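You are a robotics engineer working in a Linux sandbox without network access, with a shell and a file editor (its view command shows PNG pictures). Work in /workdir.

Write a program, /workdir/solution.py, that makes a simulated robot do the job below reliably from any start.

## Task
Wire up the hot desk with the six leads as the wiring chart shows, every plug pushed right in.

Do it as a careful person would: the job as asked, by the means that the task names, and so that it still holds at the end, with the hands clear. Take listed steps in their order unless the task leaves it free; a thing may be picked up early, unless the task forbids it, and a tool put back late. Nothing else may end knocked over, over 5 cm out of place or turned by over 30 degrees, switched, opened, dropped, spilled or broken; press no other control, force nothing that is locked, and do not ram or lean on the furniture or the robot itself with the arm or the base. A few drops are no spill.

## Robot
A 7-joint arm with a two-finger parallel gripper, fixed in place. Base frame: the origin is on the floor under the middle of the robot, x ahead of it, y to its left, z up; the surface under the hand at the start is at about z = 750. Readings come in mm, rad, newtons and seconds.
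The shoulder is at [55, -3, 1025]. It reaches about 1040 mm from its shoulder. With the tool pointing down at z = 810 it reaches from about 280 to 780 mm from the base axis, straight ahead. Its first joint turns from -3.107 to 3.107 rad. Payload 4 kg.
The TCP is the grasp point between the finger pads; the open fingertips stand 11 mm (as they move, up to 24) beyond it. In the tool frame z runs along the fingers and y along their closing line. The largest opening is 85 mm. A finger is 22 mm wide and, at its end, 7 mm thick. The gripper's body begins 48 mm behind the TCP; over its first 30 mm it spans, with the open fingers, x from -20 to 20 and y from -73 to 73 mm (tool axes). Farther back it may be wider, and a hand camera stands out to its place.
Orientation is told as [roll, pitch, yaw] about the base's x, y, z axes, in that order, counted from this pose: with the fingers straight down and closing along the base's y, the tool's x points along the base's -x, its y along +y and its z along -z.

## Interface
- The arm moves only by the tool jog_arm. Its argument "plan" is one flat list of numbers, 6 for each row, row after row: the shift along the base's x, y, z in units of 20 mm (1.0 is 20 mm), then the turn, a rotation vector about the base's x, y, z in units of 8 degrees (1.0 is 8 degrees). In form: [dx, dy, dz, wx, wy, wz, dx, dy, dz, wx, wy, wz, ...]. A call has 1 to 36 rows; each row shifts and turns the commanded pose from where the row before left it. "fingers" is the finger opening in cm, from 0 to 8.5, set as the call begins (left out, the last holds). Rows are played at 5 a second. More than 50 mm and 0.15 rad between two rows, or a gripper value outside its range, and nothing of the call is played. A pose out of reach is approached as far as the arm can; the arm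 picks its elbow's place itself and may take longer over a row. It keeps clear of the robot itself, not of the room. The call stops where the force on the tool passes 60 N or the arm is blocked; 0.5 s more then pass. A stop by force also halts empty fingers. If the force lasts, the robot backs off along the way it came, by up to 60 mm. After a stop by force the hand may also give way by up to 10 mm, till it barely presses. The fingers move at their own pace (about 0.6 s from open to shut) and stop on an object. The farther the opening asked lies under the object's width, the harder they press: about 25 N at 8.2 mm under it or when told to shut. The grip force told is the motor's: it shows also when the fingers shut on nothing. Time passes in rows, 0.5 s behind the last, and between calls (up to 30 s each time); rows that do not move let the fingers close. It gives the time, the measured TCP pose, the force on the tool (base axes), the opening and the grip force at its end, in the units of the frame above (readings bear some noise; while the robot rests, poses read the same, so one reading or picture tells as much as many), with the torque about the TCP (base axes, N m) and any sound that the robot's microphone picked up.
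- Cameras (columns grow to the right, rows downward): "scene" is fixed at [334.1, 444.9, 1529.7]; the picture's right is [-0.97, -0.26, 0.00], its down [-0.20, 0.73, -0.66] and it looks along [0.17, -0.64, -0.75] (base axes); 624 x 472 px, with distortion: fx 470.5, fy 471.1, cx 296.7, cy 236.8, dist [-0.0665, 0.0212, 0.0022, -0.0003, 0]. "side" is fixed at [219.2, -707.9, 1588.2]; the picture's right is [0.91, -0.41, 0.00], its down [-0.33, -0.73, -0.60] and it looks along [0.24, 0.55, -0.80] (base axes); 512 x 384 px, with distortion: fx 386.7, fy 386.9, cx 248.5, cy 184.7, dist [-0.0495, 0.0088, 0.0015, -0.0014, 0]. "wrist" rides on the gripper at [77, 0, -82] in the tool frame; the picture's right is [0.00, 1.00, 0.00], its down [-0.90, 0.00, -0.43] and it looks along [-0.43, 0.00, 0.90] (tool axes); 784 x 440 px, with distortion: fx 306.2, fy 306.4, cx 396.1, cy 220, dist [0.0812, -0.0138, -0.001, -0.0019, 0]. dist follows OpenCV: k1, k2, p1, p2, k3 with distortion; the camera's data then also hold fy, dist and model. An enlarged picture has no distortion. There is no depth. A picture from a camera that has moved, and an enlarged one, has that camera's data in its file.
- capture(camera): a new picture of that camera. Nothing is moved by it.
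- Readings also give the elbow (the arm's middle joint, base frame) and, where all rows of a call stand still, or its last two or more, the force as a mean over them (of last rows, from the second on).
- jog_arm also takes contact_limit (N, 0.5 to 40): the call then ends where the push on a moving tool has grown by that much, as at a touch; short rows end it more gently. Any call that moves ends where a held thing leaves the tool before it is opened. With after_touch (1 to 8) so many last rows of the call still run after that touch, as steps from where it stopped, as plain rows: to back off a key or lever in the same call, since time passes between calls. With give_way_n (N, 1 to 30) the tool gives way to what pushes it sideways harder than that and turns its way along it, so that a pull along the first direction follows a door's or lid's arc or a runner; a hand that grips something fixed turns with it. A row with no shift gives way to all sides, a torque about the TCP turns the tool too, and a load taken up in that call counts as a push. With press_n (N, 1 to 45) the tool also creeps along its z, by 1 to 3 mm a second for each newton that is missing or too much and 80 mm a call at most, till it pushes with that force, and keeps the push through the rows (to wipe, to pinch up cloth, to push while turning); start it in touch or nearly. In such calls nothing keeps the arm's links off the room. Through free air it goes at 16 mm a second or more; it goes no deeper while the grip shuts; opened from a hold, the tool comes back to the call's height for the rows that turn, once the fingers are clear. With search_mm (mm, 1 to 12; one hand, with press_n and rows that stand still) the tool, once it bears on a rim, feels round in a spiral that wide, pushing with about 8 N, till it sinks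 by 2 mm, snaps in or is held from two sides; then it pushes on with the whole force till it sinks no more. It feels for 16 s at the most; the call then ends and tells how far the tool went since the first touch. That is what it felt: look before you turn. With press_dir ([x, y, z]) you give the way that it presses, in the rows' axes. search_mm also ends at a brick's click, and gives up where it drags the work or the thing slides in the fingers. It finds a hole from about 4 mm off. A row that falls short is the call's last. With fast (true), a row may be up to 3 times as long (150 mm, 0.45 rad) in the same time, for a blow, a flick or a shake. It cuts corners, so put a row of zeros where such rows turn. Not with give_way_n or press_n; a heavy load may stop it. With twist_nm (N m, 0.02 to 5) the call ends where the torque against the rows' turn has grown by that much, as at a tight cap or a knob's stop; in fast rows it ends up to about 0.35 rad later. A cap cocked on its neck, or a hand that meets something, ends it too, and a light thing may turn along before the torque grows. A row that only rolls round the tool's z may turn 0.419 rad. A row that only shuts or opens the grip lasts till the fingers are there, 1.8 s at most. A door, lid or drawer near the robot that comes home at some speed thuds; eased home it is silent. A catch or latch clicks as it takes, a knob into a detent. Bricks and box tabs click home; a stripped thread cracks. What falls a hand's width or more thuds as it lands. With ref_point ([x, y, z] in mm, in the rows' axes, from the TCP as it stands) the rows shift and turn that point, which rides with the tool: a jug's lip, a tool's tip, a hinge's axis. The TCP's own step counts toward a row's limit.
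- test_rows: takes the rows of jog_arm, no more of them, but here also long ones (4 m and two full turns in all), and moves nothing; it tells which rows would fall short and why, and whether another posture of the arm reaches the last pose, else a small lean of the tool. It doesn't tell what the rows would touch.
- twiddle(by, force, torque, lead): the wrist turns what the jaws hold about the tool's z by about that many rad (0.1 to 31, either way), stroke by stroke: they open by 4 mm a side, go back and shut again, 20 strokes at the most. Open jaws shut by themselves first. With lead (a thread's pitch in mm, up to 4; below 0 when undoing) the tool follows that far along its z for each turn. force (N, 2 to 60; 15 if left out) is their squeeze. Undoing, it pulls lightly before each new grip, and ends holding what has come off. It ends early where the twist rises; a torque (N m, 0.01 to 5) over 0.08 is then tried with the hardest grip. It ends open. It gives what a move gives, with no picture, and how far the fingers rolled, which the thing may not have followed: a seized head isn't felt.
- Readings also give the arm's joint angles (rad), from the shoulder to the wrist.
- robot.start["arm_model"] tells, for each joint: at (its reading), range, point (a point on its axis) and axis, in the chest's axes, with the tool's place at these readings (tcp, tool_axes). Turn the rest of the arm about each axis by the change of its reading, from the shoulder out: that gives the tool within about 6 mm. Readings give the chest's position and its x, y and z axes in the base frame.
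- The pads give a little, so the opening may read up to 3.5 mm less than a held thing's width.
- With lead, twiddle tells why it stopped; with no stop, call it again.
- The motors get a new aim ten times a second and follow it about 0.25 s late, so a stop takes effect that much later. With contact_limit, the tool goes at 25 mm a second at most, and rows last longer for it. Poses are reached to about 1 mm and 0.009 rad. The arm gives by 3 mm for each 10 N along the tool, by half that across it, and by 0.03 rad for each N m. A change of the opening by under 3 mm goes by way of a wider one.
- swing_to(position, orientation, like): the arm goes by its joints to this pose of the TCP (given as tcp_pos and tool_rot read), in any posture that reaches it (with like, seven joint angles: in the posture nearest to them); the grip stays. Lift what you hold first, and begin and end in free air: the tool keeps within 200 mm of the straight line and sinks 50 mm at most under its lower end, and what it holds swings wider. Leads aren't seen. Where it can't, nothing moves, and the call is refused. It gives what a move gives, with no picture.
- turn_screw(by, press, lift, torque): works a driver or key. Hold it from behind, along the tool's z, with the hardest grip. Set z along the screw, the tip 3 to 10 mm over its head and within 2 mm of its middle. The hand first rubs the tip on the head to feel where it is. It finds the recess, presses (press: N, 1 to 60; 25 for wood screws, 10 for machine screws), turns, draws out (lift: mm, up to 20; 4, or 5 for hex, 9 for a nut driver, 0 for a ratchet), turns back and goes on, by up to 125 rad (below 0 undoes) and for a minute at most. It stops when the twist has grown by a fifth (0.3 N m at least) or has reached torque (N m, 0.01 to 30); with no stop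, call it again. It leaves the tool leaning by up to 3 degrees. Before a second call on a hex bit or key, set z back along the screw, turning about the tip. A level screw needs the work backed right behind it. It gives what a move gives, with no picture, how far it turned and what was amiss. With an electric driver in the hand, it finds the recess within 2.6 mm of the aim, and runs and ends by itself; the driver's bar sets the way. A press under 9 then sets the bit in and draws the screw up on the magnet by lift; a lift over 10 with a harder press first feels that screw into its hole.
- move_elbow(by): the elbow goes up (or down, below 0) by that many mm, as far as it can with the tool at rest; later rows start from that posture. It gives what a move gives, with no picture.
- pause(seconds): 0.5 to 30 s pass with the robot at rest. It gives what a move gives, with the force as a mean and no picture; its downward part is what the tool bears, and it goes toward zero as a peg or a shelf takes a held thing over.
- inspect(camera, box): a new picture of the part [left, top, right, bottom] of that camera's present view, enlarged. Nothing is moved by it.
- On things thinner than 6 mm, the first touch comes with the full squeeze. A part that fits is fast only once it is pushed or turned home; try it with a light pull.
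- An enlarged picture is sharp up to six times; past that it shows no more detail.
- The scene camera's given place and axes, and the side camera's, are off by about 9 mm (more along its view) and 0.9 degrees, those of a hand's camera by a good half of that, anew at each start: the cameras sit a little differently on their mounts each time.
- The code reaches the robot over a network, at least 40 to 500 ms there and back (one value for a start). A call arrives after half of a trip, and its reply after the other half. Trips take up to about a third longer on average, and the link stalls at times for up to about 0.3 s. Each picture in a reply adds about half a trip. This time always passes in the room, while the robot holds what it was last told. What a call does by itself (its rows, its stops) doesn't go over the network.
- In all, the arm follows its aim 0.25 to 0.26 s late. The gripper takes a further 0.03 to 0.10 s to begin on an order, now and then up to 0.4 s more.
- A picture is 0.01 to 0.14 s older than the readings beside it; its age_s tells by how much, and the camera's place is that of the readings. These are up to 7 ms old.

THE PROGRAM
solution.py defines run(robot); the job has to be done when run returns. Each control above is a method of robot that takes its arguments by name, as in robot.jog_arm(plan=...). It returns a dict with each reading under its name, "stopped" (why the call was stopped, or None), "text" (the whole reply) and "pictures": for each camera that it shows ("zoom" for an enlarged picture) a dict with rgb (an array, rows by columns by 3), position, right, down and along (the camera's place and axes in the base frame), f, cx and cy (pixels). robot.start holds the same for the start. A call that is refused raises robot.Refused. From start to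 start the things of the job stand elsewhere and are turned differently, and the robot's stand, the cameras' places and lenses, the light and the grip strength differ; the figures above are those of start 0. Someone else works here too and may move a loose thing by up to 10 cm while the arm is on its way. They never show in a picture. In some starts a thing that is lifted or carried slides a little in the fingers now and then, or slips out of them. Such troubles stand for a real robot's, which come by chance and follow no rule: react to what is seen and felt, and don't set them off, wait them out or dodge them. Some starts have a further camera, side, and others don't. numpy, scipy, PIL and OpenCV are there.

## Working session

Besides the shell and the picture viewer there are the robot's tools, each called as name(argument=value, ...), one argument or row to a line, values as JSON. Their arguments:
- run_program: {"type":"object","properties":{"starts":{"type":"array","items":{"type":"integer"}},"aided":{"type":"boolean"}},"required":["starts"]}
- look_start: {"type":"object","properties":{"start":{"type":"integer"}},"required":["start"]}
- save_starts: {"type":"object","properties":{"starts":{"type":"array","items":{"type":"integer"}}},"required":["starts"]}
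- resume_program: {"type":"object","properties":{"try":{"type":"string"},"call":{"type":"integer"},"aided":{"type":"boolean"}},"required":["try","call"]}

Start 0 reads:
t: 0.0
tcp_pos: [270.9, -371.6, 1067.5]
tool_rot: [0.0, 0.0, 0.0]
contact_force: [-0.3, 0.2, -0.3]
torque: [0.0, 0.01, 0.02]
opening: 85.1
grasp_force: 0.2
joint angles: [-1.052, 0.283, 0.007, 1.454, -0.002, 1.405, -2.082]
elbow: [112.4, -104.3, 1431.1]
chest position: [0.2, 0.1, 1024.8]
chest axes: [[1.0, 0.0, 0.0], [0.0, 1.0, 0.0], [0.0, 0.0, 1.0]]
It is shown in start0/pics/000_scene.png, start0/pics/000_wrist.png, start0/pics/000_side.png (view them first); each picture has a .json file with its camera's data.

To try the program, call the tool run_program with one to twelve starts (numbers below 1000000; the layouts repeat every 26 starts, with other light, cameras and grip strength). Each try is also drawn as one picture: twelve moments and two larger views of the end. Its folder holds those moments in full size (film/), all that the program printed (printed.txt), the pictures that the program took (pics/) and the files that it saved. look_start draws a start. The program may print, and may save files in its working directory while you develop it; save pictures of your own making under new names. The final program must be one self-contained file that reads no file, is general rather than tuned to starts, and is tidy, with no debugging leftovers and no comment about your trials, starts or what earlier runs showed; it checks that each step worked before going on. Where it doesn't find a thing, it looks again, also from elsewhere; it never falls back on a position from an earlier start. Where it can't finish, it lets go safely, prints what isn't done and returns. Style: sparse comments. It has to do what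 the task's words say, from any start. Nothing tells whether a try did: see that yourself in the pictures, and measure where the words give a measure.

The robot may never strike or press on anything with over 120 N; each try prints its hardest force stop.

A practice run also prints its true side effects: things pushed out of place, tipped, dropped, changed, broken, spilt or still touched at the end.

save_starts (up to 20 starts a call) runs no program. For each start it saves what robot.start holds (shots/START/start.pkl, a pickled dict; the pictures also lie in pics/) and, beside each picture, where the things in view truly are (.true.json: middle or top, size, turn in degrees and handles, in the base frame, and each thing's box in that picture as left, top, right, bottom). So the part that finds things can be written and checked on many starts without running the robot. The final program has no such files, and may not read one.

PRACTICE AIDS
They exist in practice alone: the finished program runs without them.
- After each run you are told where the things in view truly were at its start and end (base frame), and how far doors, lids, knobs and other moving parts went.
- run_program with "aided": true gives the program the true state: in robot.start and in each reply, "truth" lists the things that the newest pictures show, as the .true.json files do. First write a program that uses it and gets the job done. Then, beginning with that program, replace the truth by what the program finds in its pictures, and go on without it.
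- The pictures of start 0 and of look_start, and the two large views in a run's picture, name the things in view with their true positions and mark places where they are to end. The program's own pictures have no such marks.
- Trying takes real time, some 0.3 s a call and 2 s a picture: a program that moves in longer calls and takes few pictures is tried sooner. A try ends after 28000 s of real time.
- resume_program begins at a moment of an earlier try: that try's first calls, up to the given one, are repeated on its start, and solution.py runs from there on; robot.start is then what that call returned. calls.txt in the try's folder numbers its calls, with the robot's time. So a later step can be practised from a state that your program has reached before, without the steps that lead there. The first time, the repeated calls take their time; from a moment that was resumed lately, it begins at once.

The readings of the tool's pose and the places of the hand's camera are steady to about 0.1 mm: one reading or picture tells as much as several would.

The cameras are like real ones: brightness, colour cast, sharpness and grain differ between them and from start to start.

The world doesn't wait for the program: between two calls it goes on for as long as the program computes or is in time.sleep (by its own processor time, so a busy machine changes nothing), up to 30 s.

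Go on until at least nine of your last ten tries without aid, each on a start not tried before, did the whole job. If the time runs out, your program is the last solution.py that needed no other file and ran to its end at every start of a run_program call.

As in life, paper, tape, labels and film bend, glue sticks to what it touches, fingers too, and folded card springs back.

```bash
cd /workdir; ls -laR . | head -50; cat start0/pics/*.json; nproc; free -g; python3 -V; pip list 2>/dev/null | head -80
```

```text
.:
total 16
drwxr-xr-x  4 agent agent 4096 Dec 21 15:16 .
drwxr-xr-x 22 root  root  4096 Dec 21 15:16 ..
drwxr-xr-x  2 agent agent 4096 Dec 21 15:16 pics
drwxr-xr-x  3 agent agent 4096 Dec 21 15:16 start0

./pics:
total 8
drwxr-xr-x 2 agent agent 4096 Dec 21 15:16 .
drwxr-xr-x 4 agent agent 4096 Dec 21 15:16 ..

./start0:
total 12
drwxr-xr-x 3 agent agent 4096 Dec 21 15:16 .
drwxr-xr-x 4 agent agent 4096 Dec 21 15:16 ..
drwxr-xr-x 2 agent agent 4096 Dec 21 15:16 pics

./start0/pics:
total 1124
drwxr-xr-x 2 agent agent   4096 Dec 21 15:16 .
drwxr-xr-x 3 agent agent   4096 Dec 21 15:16 ..
-rw-r--r-- 1 agent agent    275 Jan  1  1970 000_scene.json
-rw-r--r-- 1 agent agent 411832 Jan  1  1970 000_scene.png
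-rw-r--r-- 1 agent agent    275 Jan  1  1970 000_side.json
-rw-r--r-- 1 agent agent 282665 Jan  1  1970 000_side.png
-rw-r--r-- 1 agent agent    273 Jan  1  1970 000_wrist.json
-rw-r--r-- 1 agent agent 427470 Jan  1  1970 000_wrist.png
{"position": [334.1, 444.9, 1529.7], "right": [-0.9659, -0.2591, 0.0], "down": [-0.195, 0.7271, -0.6583], "along": [0.1706, -0.6358, -0.7528], "f": 470.5, "cx": 296.7, "cy": 236.8, "fy": 471.1, "dist": [-0.0665, 0.0212, 0.0022, -0.0003, 0], "model": "radial", "age_s": 0.042}{"position": [219.2, -707.9, 1588.2], "right": [0.9134, -0.407, 0.0], "down": [-0.3254, -0.7302, -0.6007], "along": [0.2445, 0.5487, -0.7994], "f": 386.7, "cx": 248.5, "cy": 184.7, "fy": 386.9, "dist": [-0.0495, 0.0088, 0.0015, -0.0014, 0], "model": "radial", "age_s": 0.052}{"position": [193.6, -371.3, 1148.2], "right": [-0.0001, 1.0, 0.001], "down": [0.9025, -0.0003, 0.4307], "along": [0.4307, 0.0009, -0.9025], "f": 306.2, "cx": 396.1, "cy": 220.0, "fy": 306.4, "dist": [0.0812, -0.0138, -0.001, -0.0019, 0], "model": "radial", "age_s": 0.045}2
               total        used        free      shared  buff/cache   available
Mem:               3           0           3           0           0           3
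Swap:              0           0           0
Python 3.13.15
```

View /workdir/start0/pics/000_scene.png

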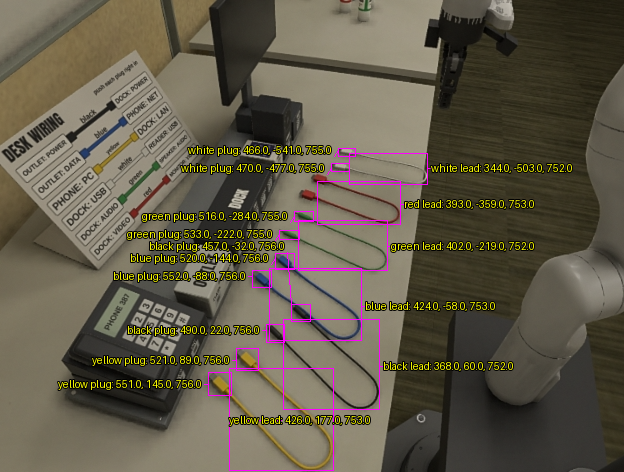

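View /workdir/start0/pics/000_wrist.png

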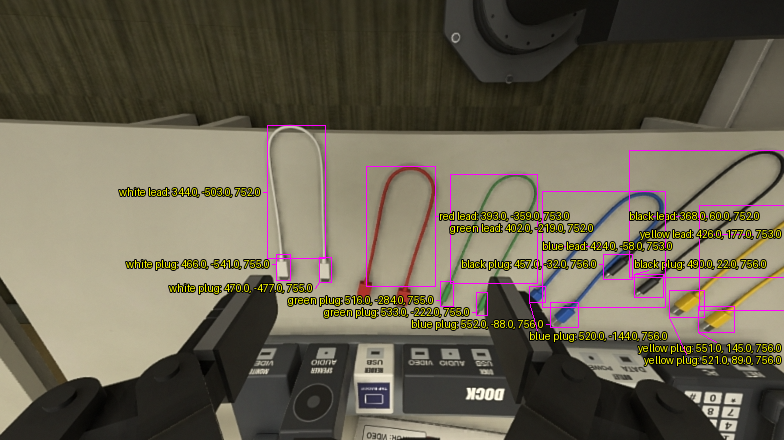

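View /workdir/start0/pics/000_side.png

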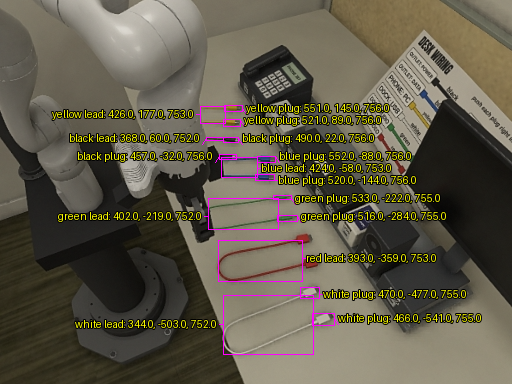

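save_starts(
  starts=[0,1,2,3,4,5,6,7,8,9,10,11,12,13,14,15,16,17,18,19],
)

```text
shots/0: start.pkl, pics/000_scene.true.json, pics/000_wrist.true.json, pics/000_side.true.json
shots/1: start.pkl, pics/000_scene.true.json, pics/000_wrist.true.json, pics/000_side.true.json
shots/2: start.pkl, pics/000_scene.true.json, pics/000_wrist.true.json, pics/000_side.true.json
shots/3: start.pkl, pics/000_scene.true.json, pics/000_wrist.true.json, pics/000_side.true.json
shots/4: start.pkl, pics/000_scene.true.json, pics/000_wrist.true.json, pics/000_side.true.json
shots/5: start.pkl, pics/000_scene.true.json, pics/000_wrist.true.json, pics/000_side.true.json
shots/6: start.pkl, pics/000_scene.true.json, pics/000_wrist.true.json, pics/000_side.true.json
shots/7: start.pkl, pics/000_scene.true.json, pics/000_wrist.true.json, pics/000_side.true.json
shots/8: start.pkl, pics/000_scene.true.json, pics/000_wrist.true.json, pics/000_side.true.json
shots/9: start.pkl, pics/000_scene.true.json, pics/000_wrist.true.json, pics/000_side.true.json
shots/10: start.pkl, pics/000_scene.true.json, pics/000_wrist.true.json, pics/000_side.true.json
shots/11: start.pkl, pics/000_scene.true.json, pics/000_wrist.true.json, pics/000_side.true.json
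shots/12: start.pkl, pics/000_scene.true.json, pics/000_wrist.true.json, pics/000_side.true.json
shots/13: start.pkl, pics/000_scene.true.json, pics/000_wrist.true.json, pics/000_side.true.json
shots/14: start.pkl, pics/000_scene.true.json, pics/000_wrist.true.json, pics/000_side.true.json
shots/15: start.pkl, pics/000_scene.true.json, pics/000_wrist.true.json, pics/000_side.true.json
shots/16: start.pkl, pics/000_scene.true.json, pics/000_wrist.true.json, pics/000_side.true.json
shots/17: start.pkl, pics/000_scene.true.json, pics/000_wrist.true.json, pics/000_side.true.json
shots/18: start.pkl, pics/000_scene.true.json, pics/000_wrist.true.json, pics/000_side.true.json
shots/19: start.pkl, pics/000_scene.true.json, pics/000_wrist.true.json, pics/000_side.true.json
```

```bash
cd /workdir; ls -R shots | head -40; python3 -c "
import numpy, scipy, PIL, cv2
print(numpy.__version__, scipy.__version__, PIL.__version__, cv2.__version__)"; python3 -c "import torch" ; python3 -c "import matplotlib"; python3 -c "import sklearn"; fc-list | head; which gcc g++ cc
```

```text
shots:
0
1
10
11
12
13
14
15
16
17
18
19
2
3
4
5
6
7
8
9

shots/0:
pics
start.pkl

shots/0/pics:
000_scene.json
000_scene.png
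000_scene.true.json
000_side.json
000_side.png
000_side.true.json
000_wrist.json
000_wrist.png
000_wrist.true.json

shots/1:
pics
start.pkl
2.3.5 1.16.1 12.3.0 4.12.0Traceback (most recent call last):
  File "<string>", line 1, in <module>
    import torch
ModuleNotFoundError: No module named 'torch'
Traceback (most recent call last):
  File "<string>", line 1, in <module>
    import matplotlib
ModuleNotFoundError: No module named 'matplotlib'
Traceback (most recent call last):
  File "<string>", line 1, in <module>
    import sklearn
ModuleNotFoundError: No module named 'sklearn'
bash: fc-list: command not found
which: no gcc in (/usr/local/sbin:/usr/local/bin:/usr/sbin:/usr/bin:/sbin:/bin)
which: no g++ in (/usr/local/sbin:/usr/local/bin:/usr/sbin:/usr/bin:/sbin:/bin)
which: no cc in (/usr/local/sbin:/usr/local/bin:/usr/sbin:/usr/bin:/sbin:/bin)
```

save_starts(
  starts=[20,21,22,23,24,25,26,27,28,29,30,31],
)

```text
shots/20: start.pkl, pics/000_scene.true.json, pics/000_wrist.true.json, pics/000_side.true.json
shots/21: start.pkl, pics/000_scene.true.json, pics/000_wrist.true.json, pics/000_side.true.json
shots/22: start.pkl, pics/000_scene.true.json, pics/000_wrist.true.json, pics/000_side.true.json
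shots/23: start.pkl, pics/000_scene.true.json, pics/000_wrist.true.json, pics/000_side.true.json
shots/24: start.pkl, pics/000_scene.true.json, pics/000_wrist.true.json, pics/000_side.true.json
shots/25: start.pkl, pics/000_scene.true.json, pics/000_wrist.true.json, pics/000_side.true.json
shots/26: start.pkl, pics/000_scene.true.json, pics/000_wrist.true.json, pics/000_side.true.json
shots/27: start.pkl, pics/000_scene.true.json, pics/000_wrist.true.json, pics/000_side.true.json
shots/28: start.pkl, pics/000_scene.true.json, pics/000_wrist.true.json, pics/000_side.true.json
shots/29: start.pkl, pics/000_scene.true.json, pics/000_wrist.true.json, pics/000_side.true.json
shots/30: start.pkl, pics/000_scene.true.json, pics/000_wrist.true.json, pics/000_side.true.json
shots/31: start.pkl, pics/000_scene.true.json, pics/000_wrist.true.json, pics/000_side.true.json
```

```bash
cd /workdir; cat shots/0/pics/000_scene.true.json; echo; python3 -c "
import pickle
d=pickle.load(open('shots/0/start.pkl','rb'))
for k,v in d.items():
    if k=='pictures':
        for c,p in v.items(): print(c,{a:(b.shape if a=='rgb' else b) for a,b in p.items()})
    else: print(k,v)
"
```

```text
{"time_s": 0.0, "things": [{"name": "black lead", "centre": [368.0, 60.0, 752.0], "corners": [[472.0, 34.0, 756.0], [314.0, 122.0, 752.0], [288.0, 85.0, 752.0], [438.0, -21.0, 756.0]], "top_z": 756.0, "box": [283, 319, 379, 409]}, {"name": "black plug", "centre": [490.0, 22.0, 756.0], "size": [12.0, 12.0, 48.0], "yaw": -122.0, "tilt": 90, "foot_top_z": [750.0, 762.0], "box": [266, 324, 284, 342]}, {"name": "black plug", "centre": [457.0, -32.0, 756.0], "size": [12.0, 12.0, 48.0], "yaw": -122.0, "tilt": 90, "foot_top_z": [750.0, 762.0], "box": [291, 304, 310, 321]}, {"name": "blue lead", "centre": [424.0,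 -58.0, 753.0], "corners": [[532.0, -76.0, 756.0], [366.0, -1.0, 752.0], [343.0, -41.0, 752.0], [500.0, -132.0, 756.0]], "top_z": 756.0, "box": [269, 268, 361, 340]}, {"name": "blue plug", "centre": [552.0, -88.0, 756.0], "size": [14.0, 12.0, 51.0], "yaw": -120.0, "tilt": 90, "foot_top_z": [750.0, 762.0], "box": [252, 270, 271, 287]}, {"name": "blue plug", "centre": [520.0, -144.0, 756.0], "size": [14.0, 12.0, 51.0], "yaw": -120.0, "tilt": 90, "foot_top_z": [750.0, 762.0], "box": [275, 253, 294, 269]}, {"name": "yellow lead", "centre": [426.0, 177.0, 753.0], "corners": [[531.0, 156.0, 756.0], [367.0, 235.0, 752.0], [345.0, 195.0, 752.0], [500.0, 100.0, 756.0]], "top_z": 756.0, "box": [229, 368, 333, 470]}, {"name": "yellow plug", "centre": [551.0, 145.0, 756.0], "size": [14.0, 12.0, 51.0], "yaw": -119.0, "tilt": 90, "foot_top_z": [750.0, 762.0], "box": [208, 372, 231, 395]}, {"name": "yellow plug", "centre": [521.0, 89.0, 756.0], "size": [14.0, 12.0, 51.0], "yaw": -119.0, "tilt": 90, "foot_top_z": [750.0, 762.0], "box": [236, 348, 258, 370]}, {"name": "white lead", "centre": [344.0, -503.0, 752.0], "corners": [[448.0, -476.0, 755.0], [267.0, -474.0, 752.0], [265.0, -523.0, 752.0], [445.0, -540.0, 755.0]], "top_z": 755.0, "box": [349, 153, 427, 184]}, {"name": "white plug", "centre": [470.0, -477.0, 755.0], "size": [16.0, 10.0, 47.0], "yaw": -93.0, "tilt": 90, "foot_top_z": [750.0, 760.0], "box": [331, 163, 349, 171]}, {"name": "white plug", "centre": [466.0, -541.0, 755.0], "size": [16.0, 10.0, 47.0], "yaw": -93.0, "tilt": 90, "foot_top_z": [750.0, 760.0], "box": [338, 148, 355, 156]}, {"name": "green lead", "centre": [402.0, -219.0, 752.0], "corners": [[510.0, -216.0, 755.0], [333.0, -176.0, 752.0], [320.0, -221.0, 752.0], [493.0, -277.0, 755.0]], "top_z": 755.0, "box":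 [298, 220, 387, 270]}, {"name": "green plug", "centre": [533.0, -222.0, 755.0], "size": [10.0, 10.0, 52.0], "yaw": -105.0, "tilt": 90, "foot_top_z": [750.0, 760.0], "box": [279, 230, 299, 239]}, {"name": "green plug", "centre": [516.0, -284.0, 755.0], "size": [10.0, 10.0, 52.0], "yaw": -105.0, "tilt": 90, "foot_top_z": [750.0, 760.0], "box": [294, 211, 313, 221]}, {"name": "red lead", "centre": [393.0, -359.0, 753.0], "corners": [[500.0, -349.0, 756.0], [321.0, -320.0, 752.0], [311.0, -365.0, 752.0], [487.0, -412.0, 756.0]], "top_z": 756.0, "box": [317, 181, 400, 224]}]}
stopped None
text t: 0.0
tcp_pos: [270.9, -371.6, 1067.5]
tool_rot: [0.0, 0.0, 0.0]
contact_force: [-0.3, 0.2, -0.3]
torque: [0.0, 0.01, 0.02]
opening: 85.1
grasp_force: 0.2
joint angles: [-1.052, 0.283, 0.007, 1.454, -0.002, 1.405, -2.082]
elbow: [112.4, -104.3, 1431.1]
chest position: [0.2, 0.1, 1024.8]
chest axes: [[1.0, 0.0, 0.0], [0.0, 1.0, 0.0], [0.0, 0.0, 1.0]]
t 0.0
tcp_pos [270.9, -371.6, 1067.5]
tool_rot [0.0, 0.0, 0.0]
contact_force [-0.3, 0.2, -0.3]
torque [0.0, 0.01, 0.02]
opening 85.1
grasp_force 0.2
joint angles [-1.052, 0.283, 0.007, 1.454, -0.002, 1.405, -2.082]
elbow [112.4, -104.3, 1431.1]
chest position [0.2, 0.1, 1024.8]
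chest axes [[1.0, 0.0, 0.0], [0.0, 1.0, 0.0], [0.0, 0.0, 1.0]]
scene {'position': array([ 334.1,  444.9, 1529.7]), 'right': array([-0.9659, -0.2591,  0.    ]), 'down': array([-0.195 ,  0.7271, -0.6583]), 'along': array([ 0.1706, -0.6358, -0.7528]), 'f': 470.5, 'cx': 296.7, 'cy': 236.8, 'fy': 471.1, 'dist': array([-0.0665,  0.0212,  0.0022, -0.0003,  0.    ]), 'model': 'radial', 'age_s': 0.042, 'rgb': (472, 624, 3)}
wrist {'position': array([ 193.6, -371.3, 1148.2]), 'right': array([-1.e-04,  1.e+00,  1.e-03]), 'down': array([ 9.025e-01, -3.000e-04,  4.307e-01]), 'along': array([ 4.307e-01,  9.000e-04, -9.025e-01]), 'f': 306.2, 'cx': 396.1, 'cy': 220.0, 'fy': 306.4, 'dist': array([ 0.0812, -0.0138, -0.001 , -0.0019,  0.    ]), 'model': 'radial', 'age_s': 0.045, 'rgb': (440, 784, 3)}
side {'position': array([ 219.2, -707.9, 1588.2]), 'right': array([ 0.9134, -0.407 ,  0.    ]), 'down': array([-0.3254, -0.7302, -0.6007]), 'along': array([ 0.2445,  0.5487, -0.7994]), 'f': 386.7, 'cx': 248.5, 'cy': 184.7, 'fy': 386.9, 'dist': array([-0.0495,  0.0088,  0.0015, -0.0014,  0.    ]), 'model': 'radial', 'age_s': 0.052, 'rgb': (384, 512, 3)}
arm_model {'at': [-1.05313, 0.28222, 0.00681, 1.45456, -0.00192, 1.40499, -2.08165], 'range': [[-3.05433, 3.05433], [-2.19911, 2.19911], [-3.05433, 3.05433], [0.03491, 2.53073], [-3.05433, 3.05433], [-2.04204, 2.04204], [-3.05433, 3.05433]], 'point': [[60.0, 0.0, -128.4], [55.3, -2.7, 0.0], [78.8, -56.7, 202.1], [113.3, -104.5, 404.1], [219.4, -280.7, 369.7], [270.6, -371.8, 352.2], [270.8, -371.7, 184.7]], 'axis': [[0.0, 0.0, 1.0], [0.869, 0.4948, 0.0], [-0.1378, 0.2419, -0.9605], [0.8722, 0.4891, -0.0019], [-0.4821, 0.8604, 0.1651], [0.8724, 0.4888, 0.0001], [0.0, 0.0, 1.0]], 'slides': [False, False, False, False, False, False, False], 'tcp':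 [270.8, -371.7, 42.7], 'tool_axes': [[-1.0, 0.0001, -0.0001], [0.0001, 1.0, 0.0], [0.0, 0.0, -1.0]]}
```

```bash
cd /workdir; mkdir -p v; cat > mont.py <<'E'
import sys, cv2, numpy as np
def mont(files, out, cols, scale=1.0, labels=None):
    ims=[cv2.imread(f) if isinstance(f,str) else f for f in files]
    ims=[cv2.resize(i,None,fx=scale,fy=scale,interpolation=cv2.INTER_AREA if scale<1 else cv2.INTER_CUBIC) if scale!=1 else i.copy() for i in ims]
    h=max(i.shape[0] for i in ims); w=max(i.shape[1] for i in ims)
    rows=(len(ims)+cols-1)//cols
    M=np.zeros((rows*h,cols*w,3),np.uint8)
    for k,i in enumerate(ims):
        if i.ndim==2: i=cv2.cvtColor(i,cv2.COLOR_GRAY2BGR)
        if labels: cv2.putText(i,str(labels[k]),(4,16),cv2.FONT_HERSHEY_SIMPLEX,0.55,(0,255,255),2)
        M[k//cols*h:k//cols*h+i.shape[0],k%cols*w:k%cols*w+i.shape[1]]=i
    cv2.imwrite(out,M)
E
python3 -c "
from mont import *
for a in range(0,27,9):
    r=list(range(a,a+9))
    mont([f'shots/{i}/pics/000_scene.png' for i in r],f'v/scene{a}.png',3,1.0,r)
    mont([f'shots/{i}/pics/000_wrist.png' for i in r],f'v/wrist{a}.png',3,0.8,r)
"; ls shots/*/pics/*side.png | wc -l
```

```text
32
```

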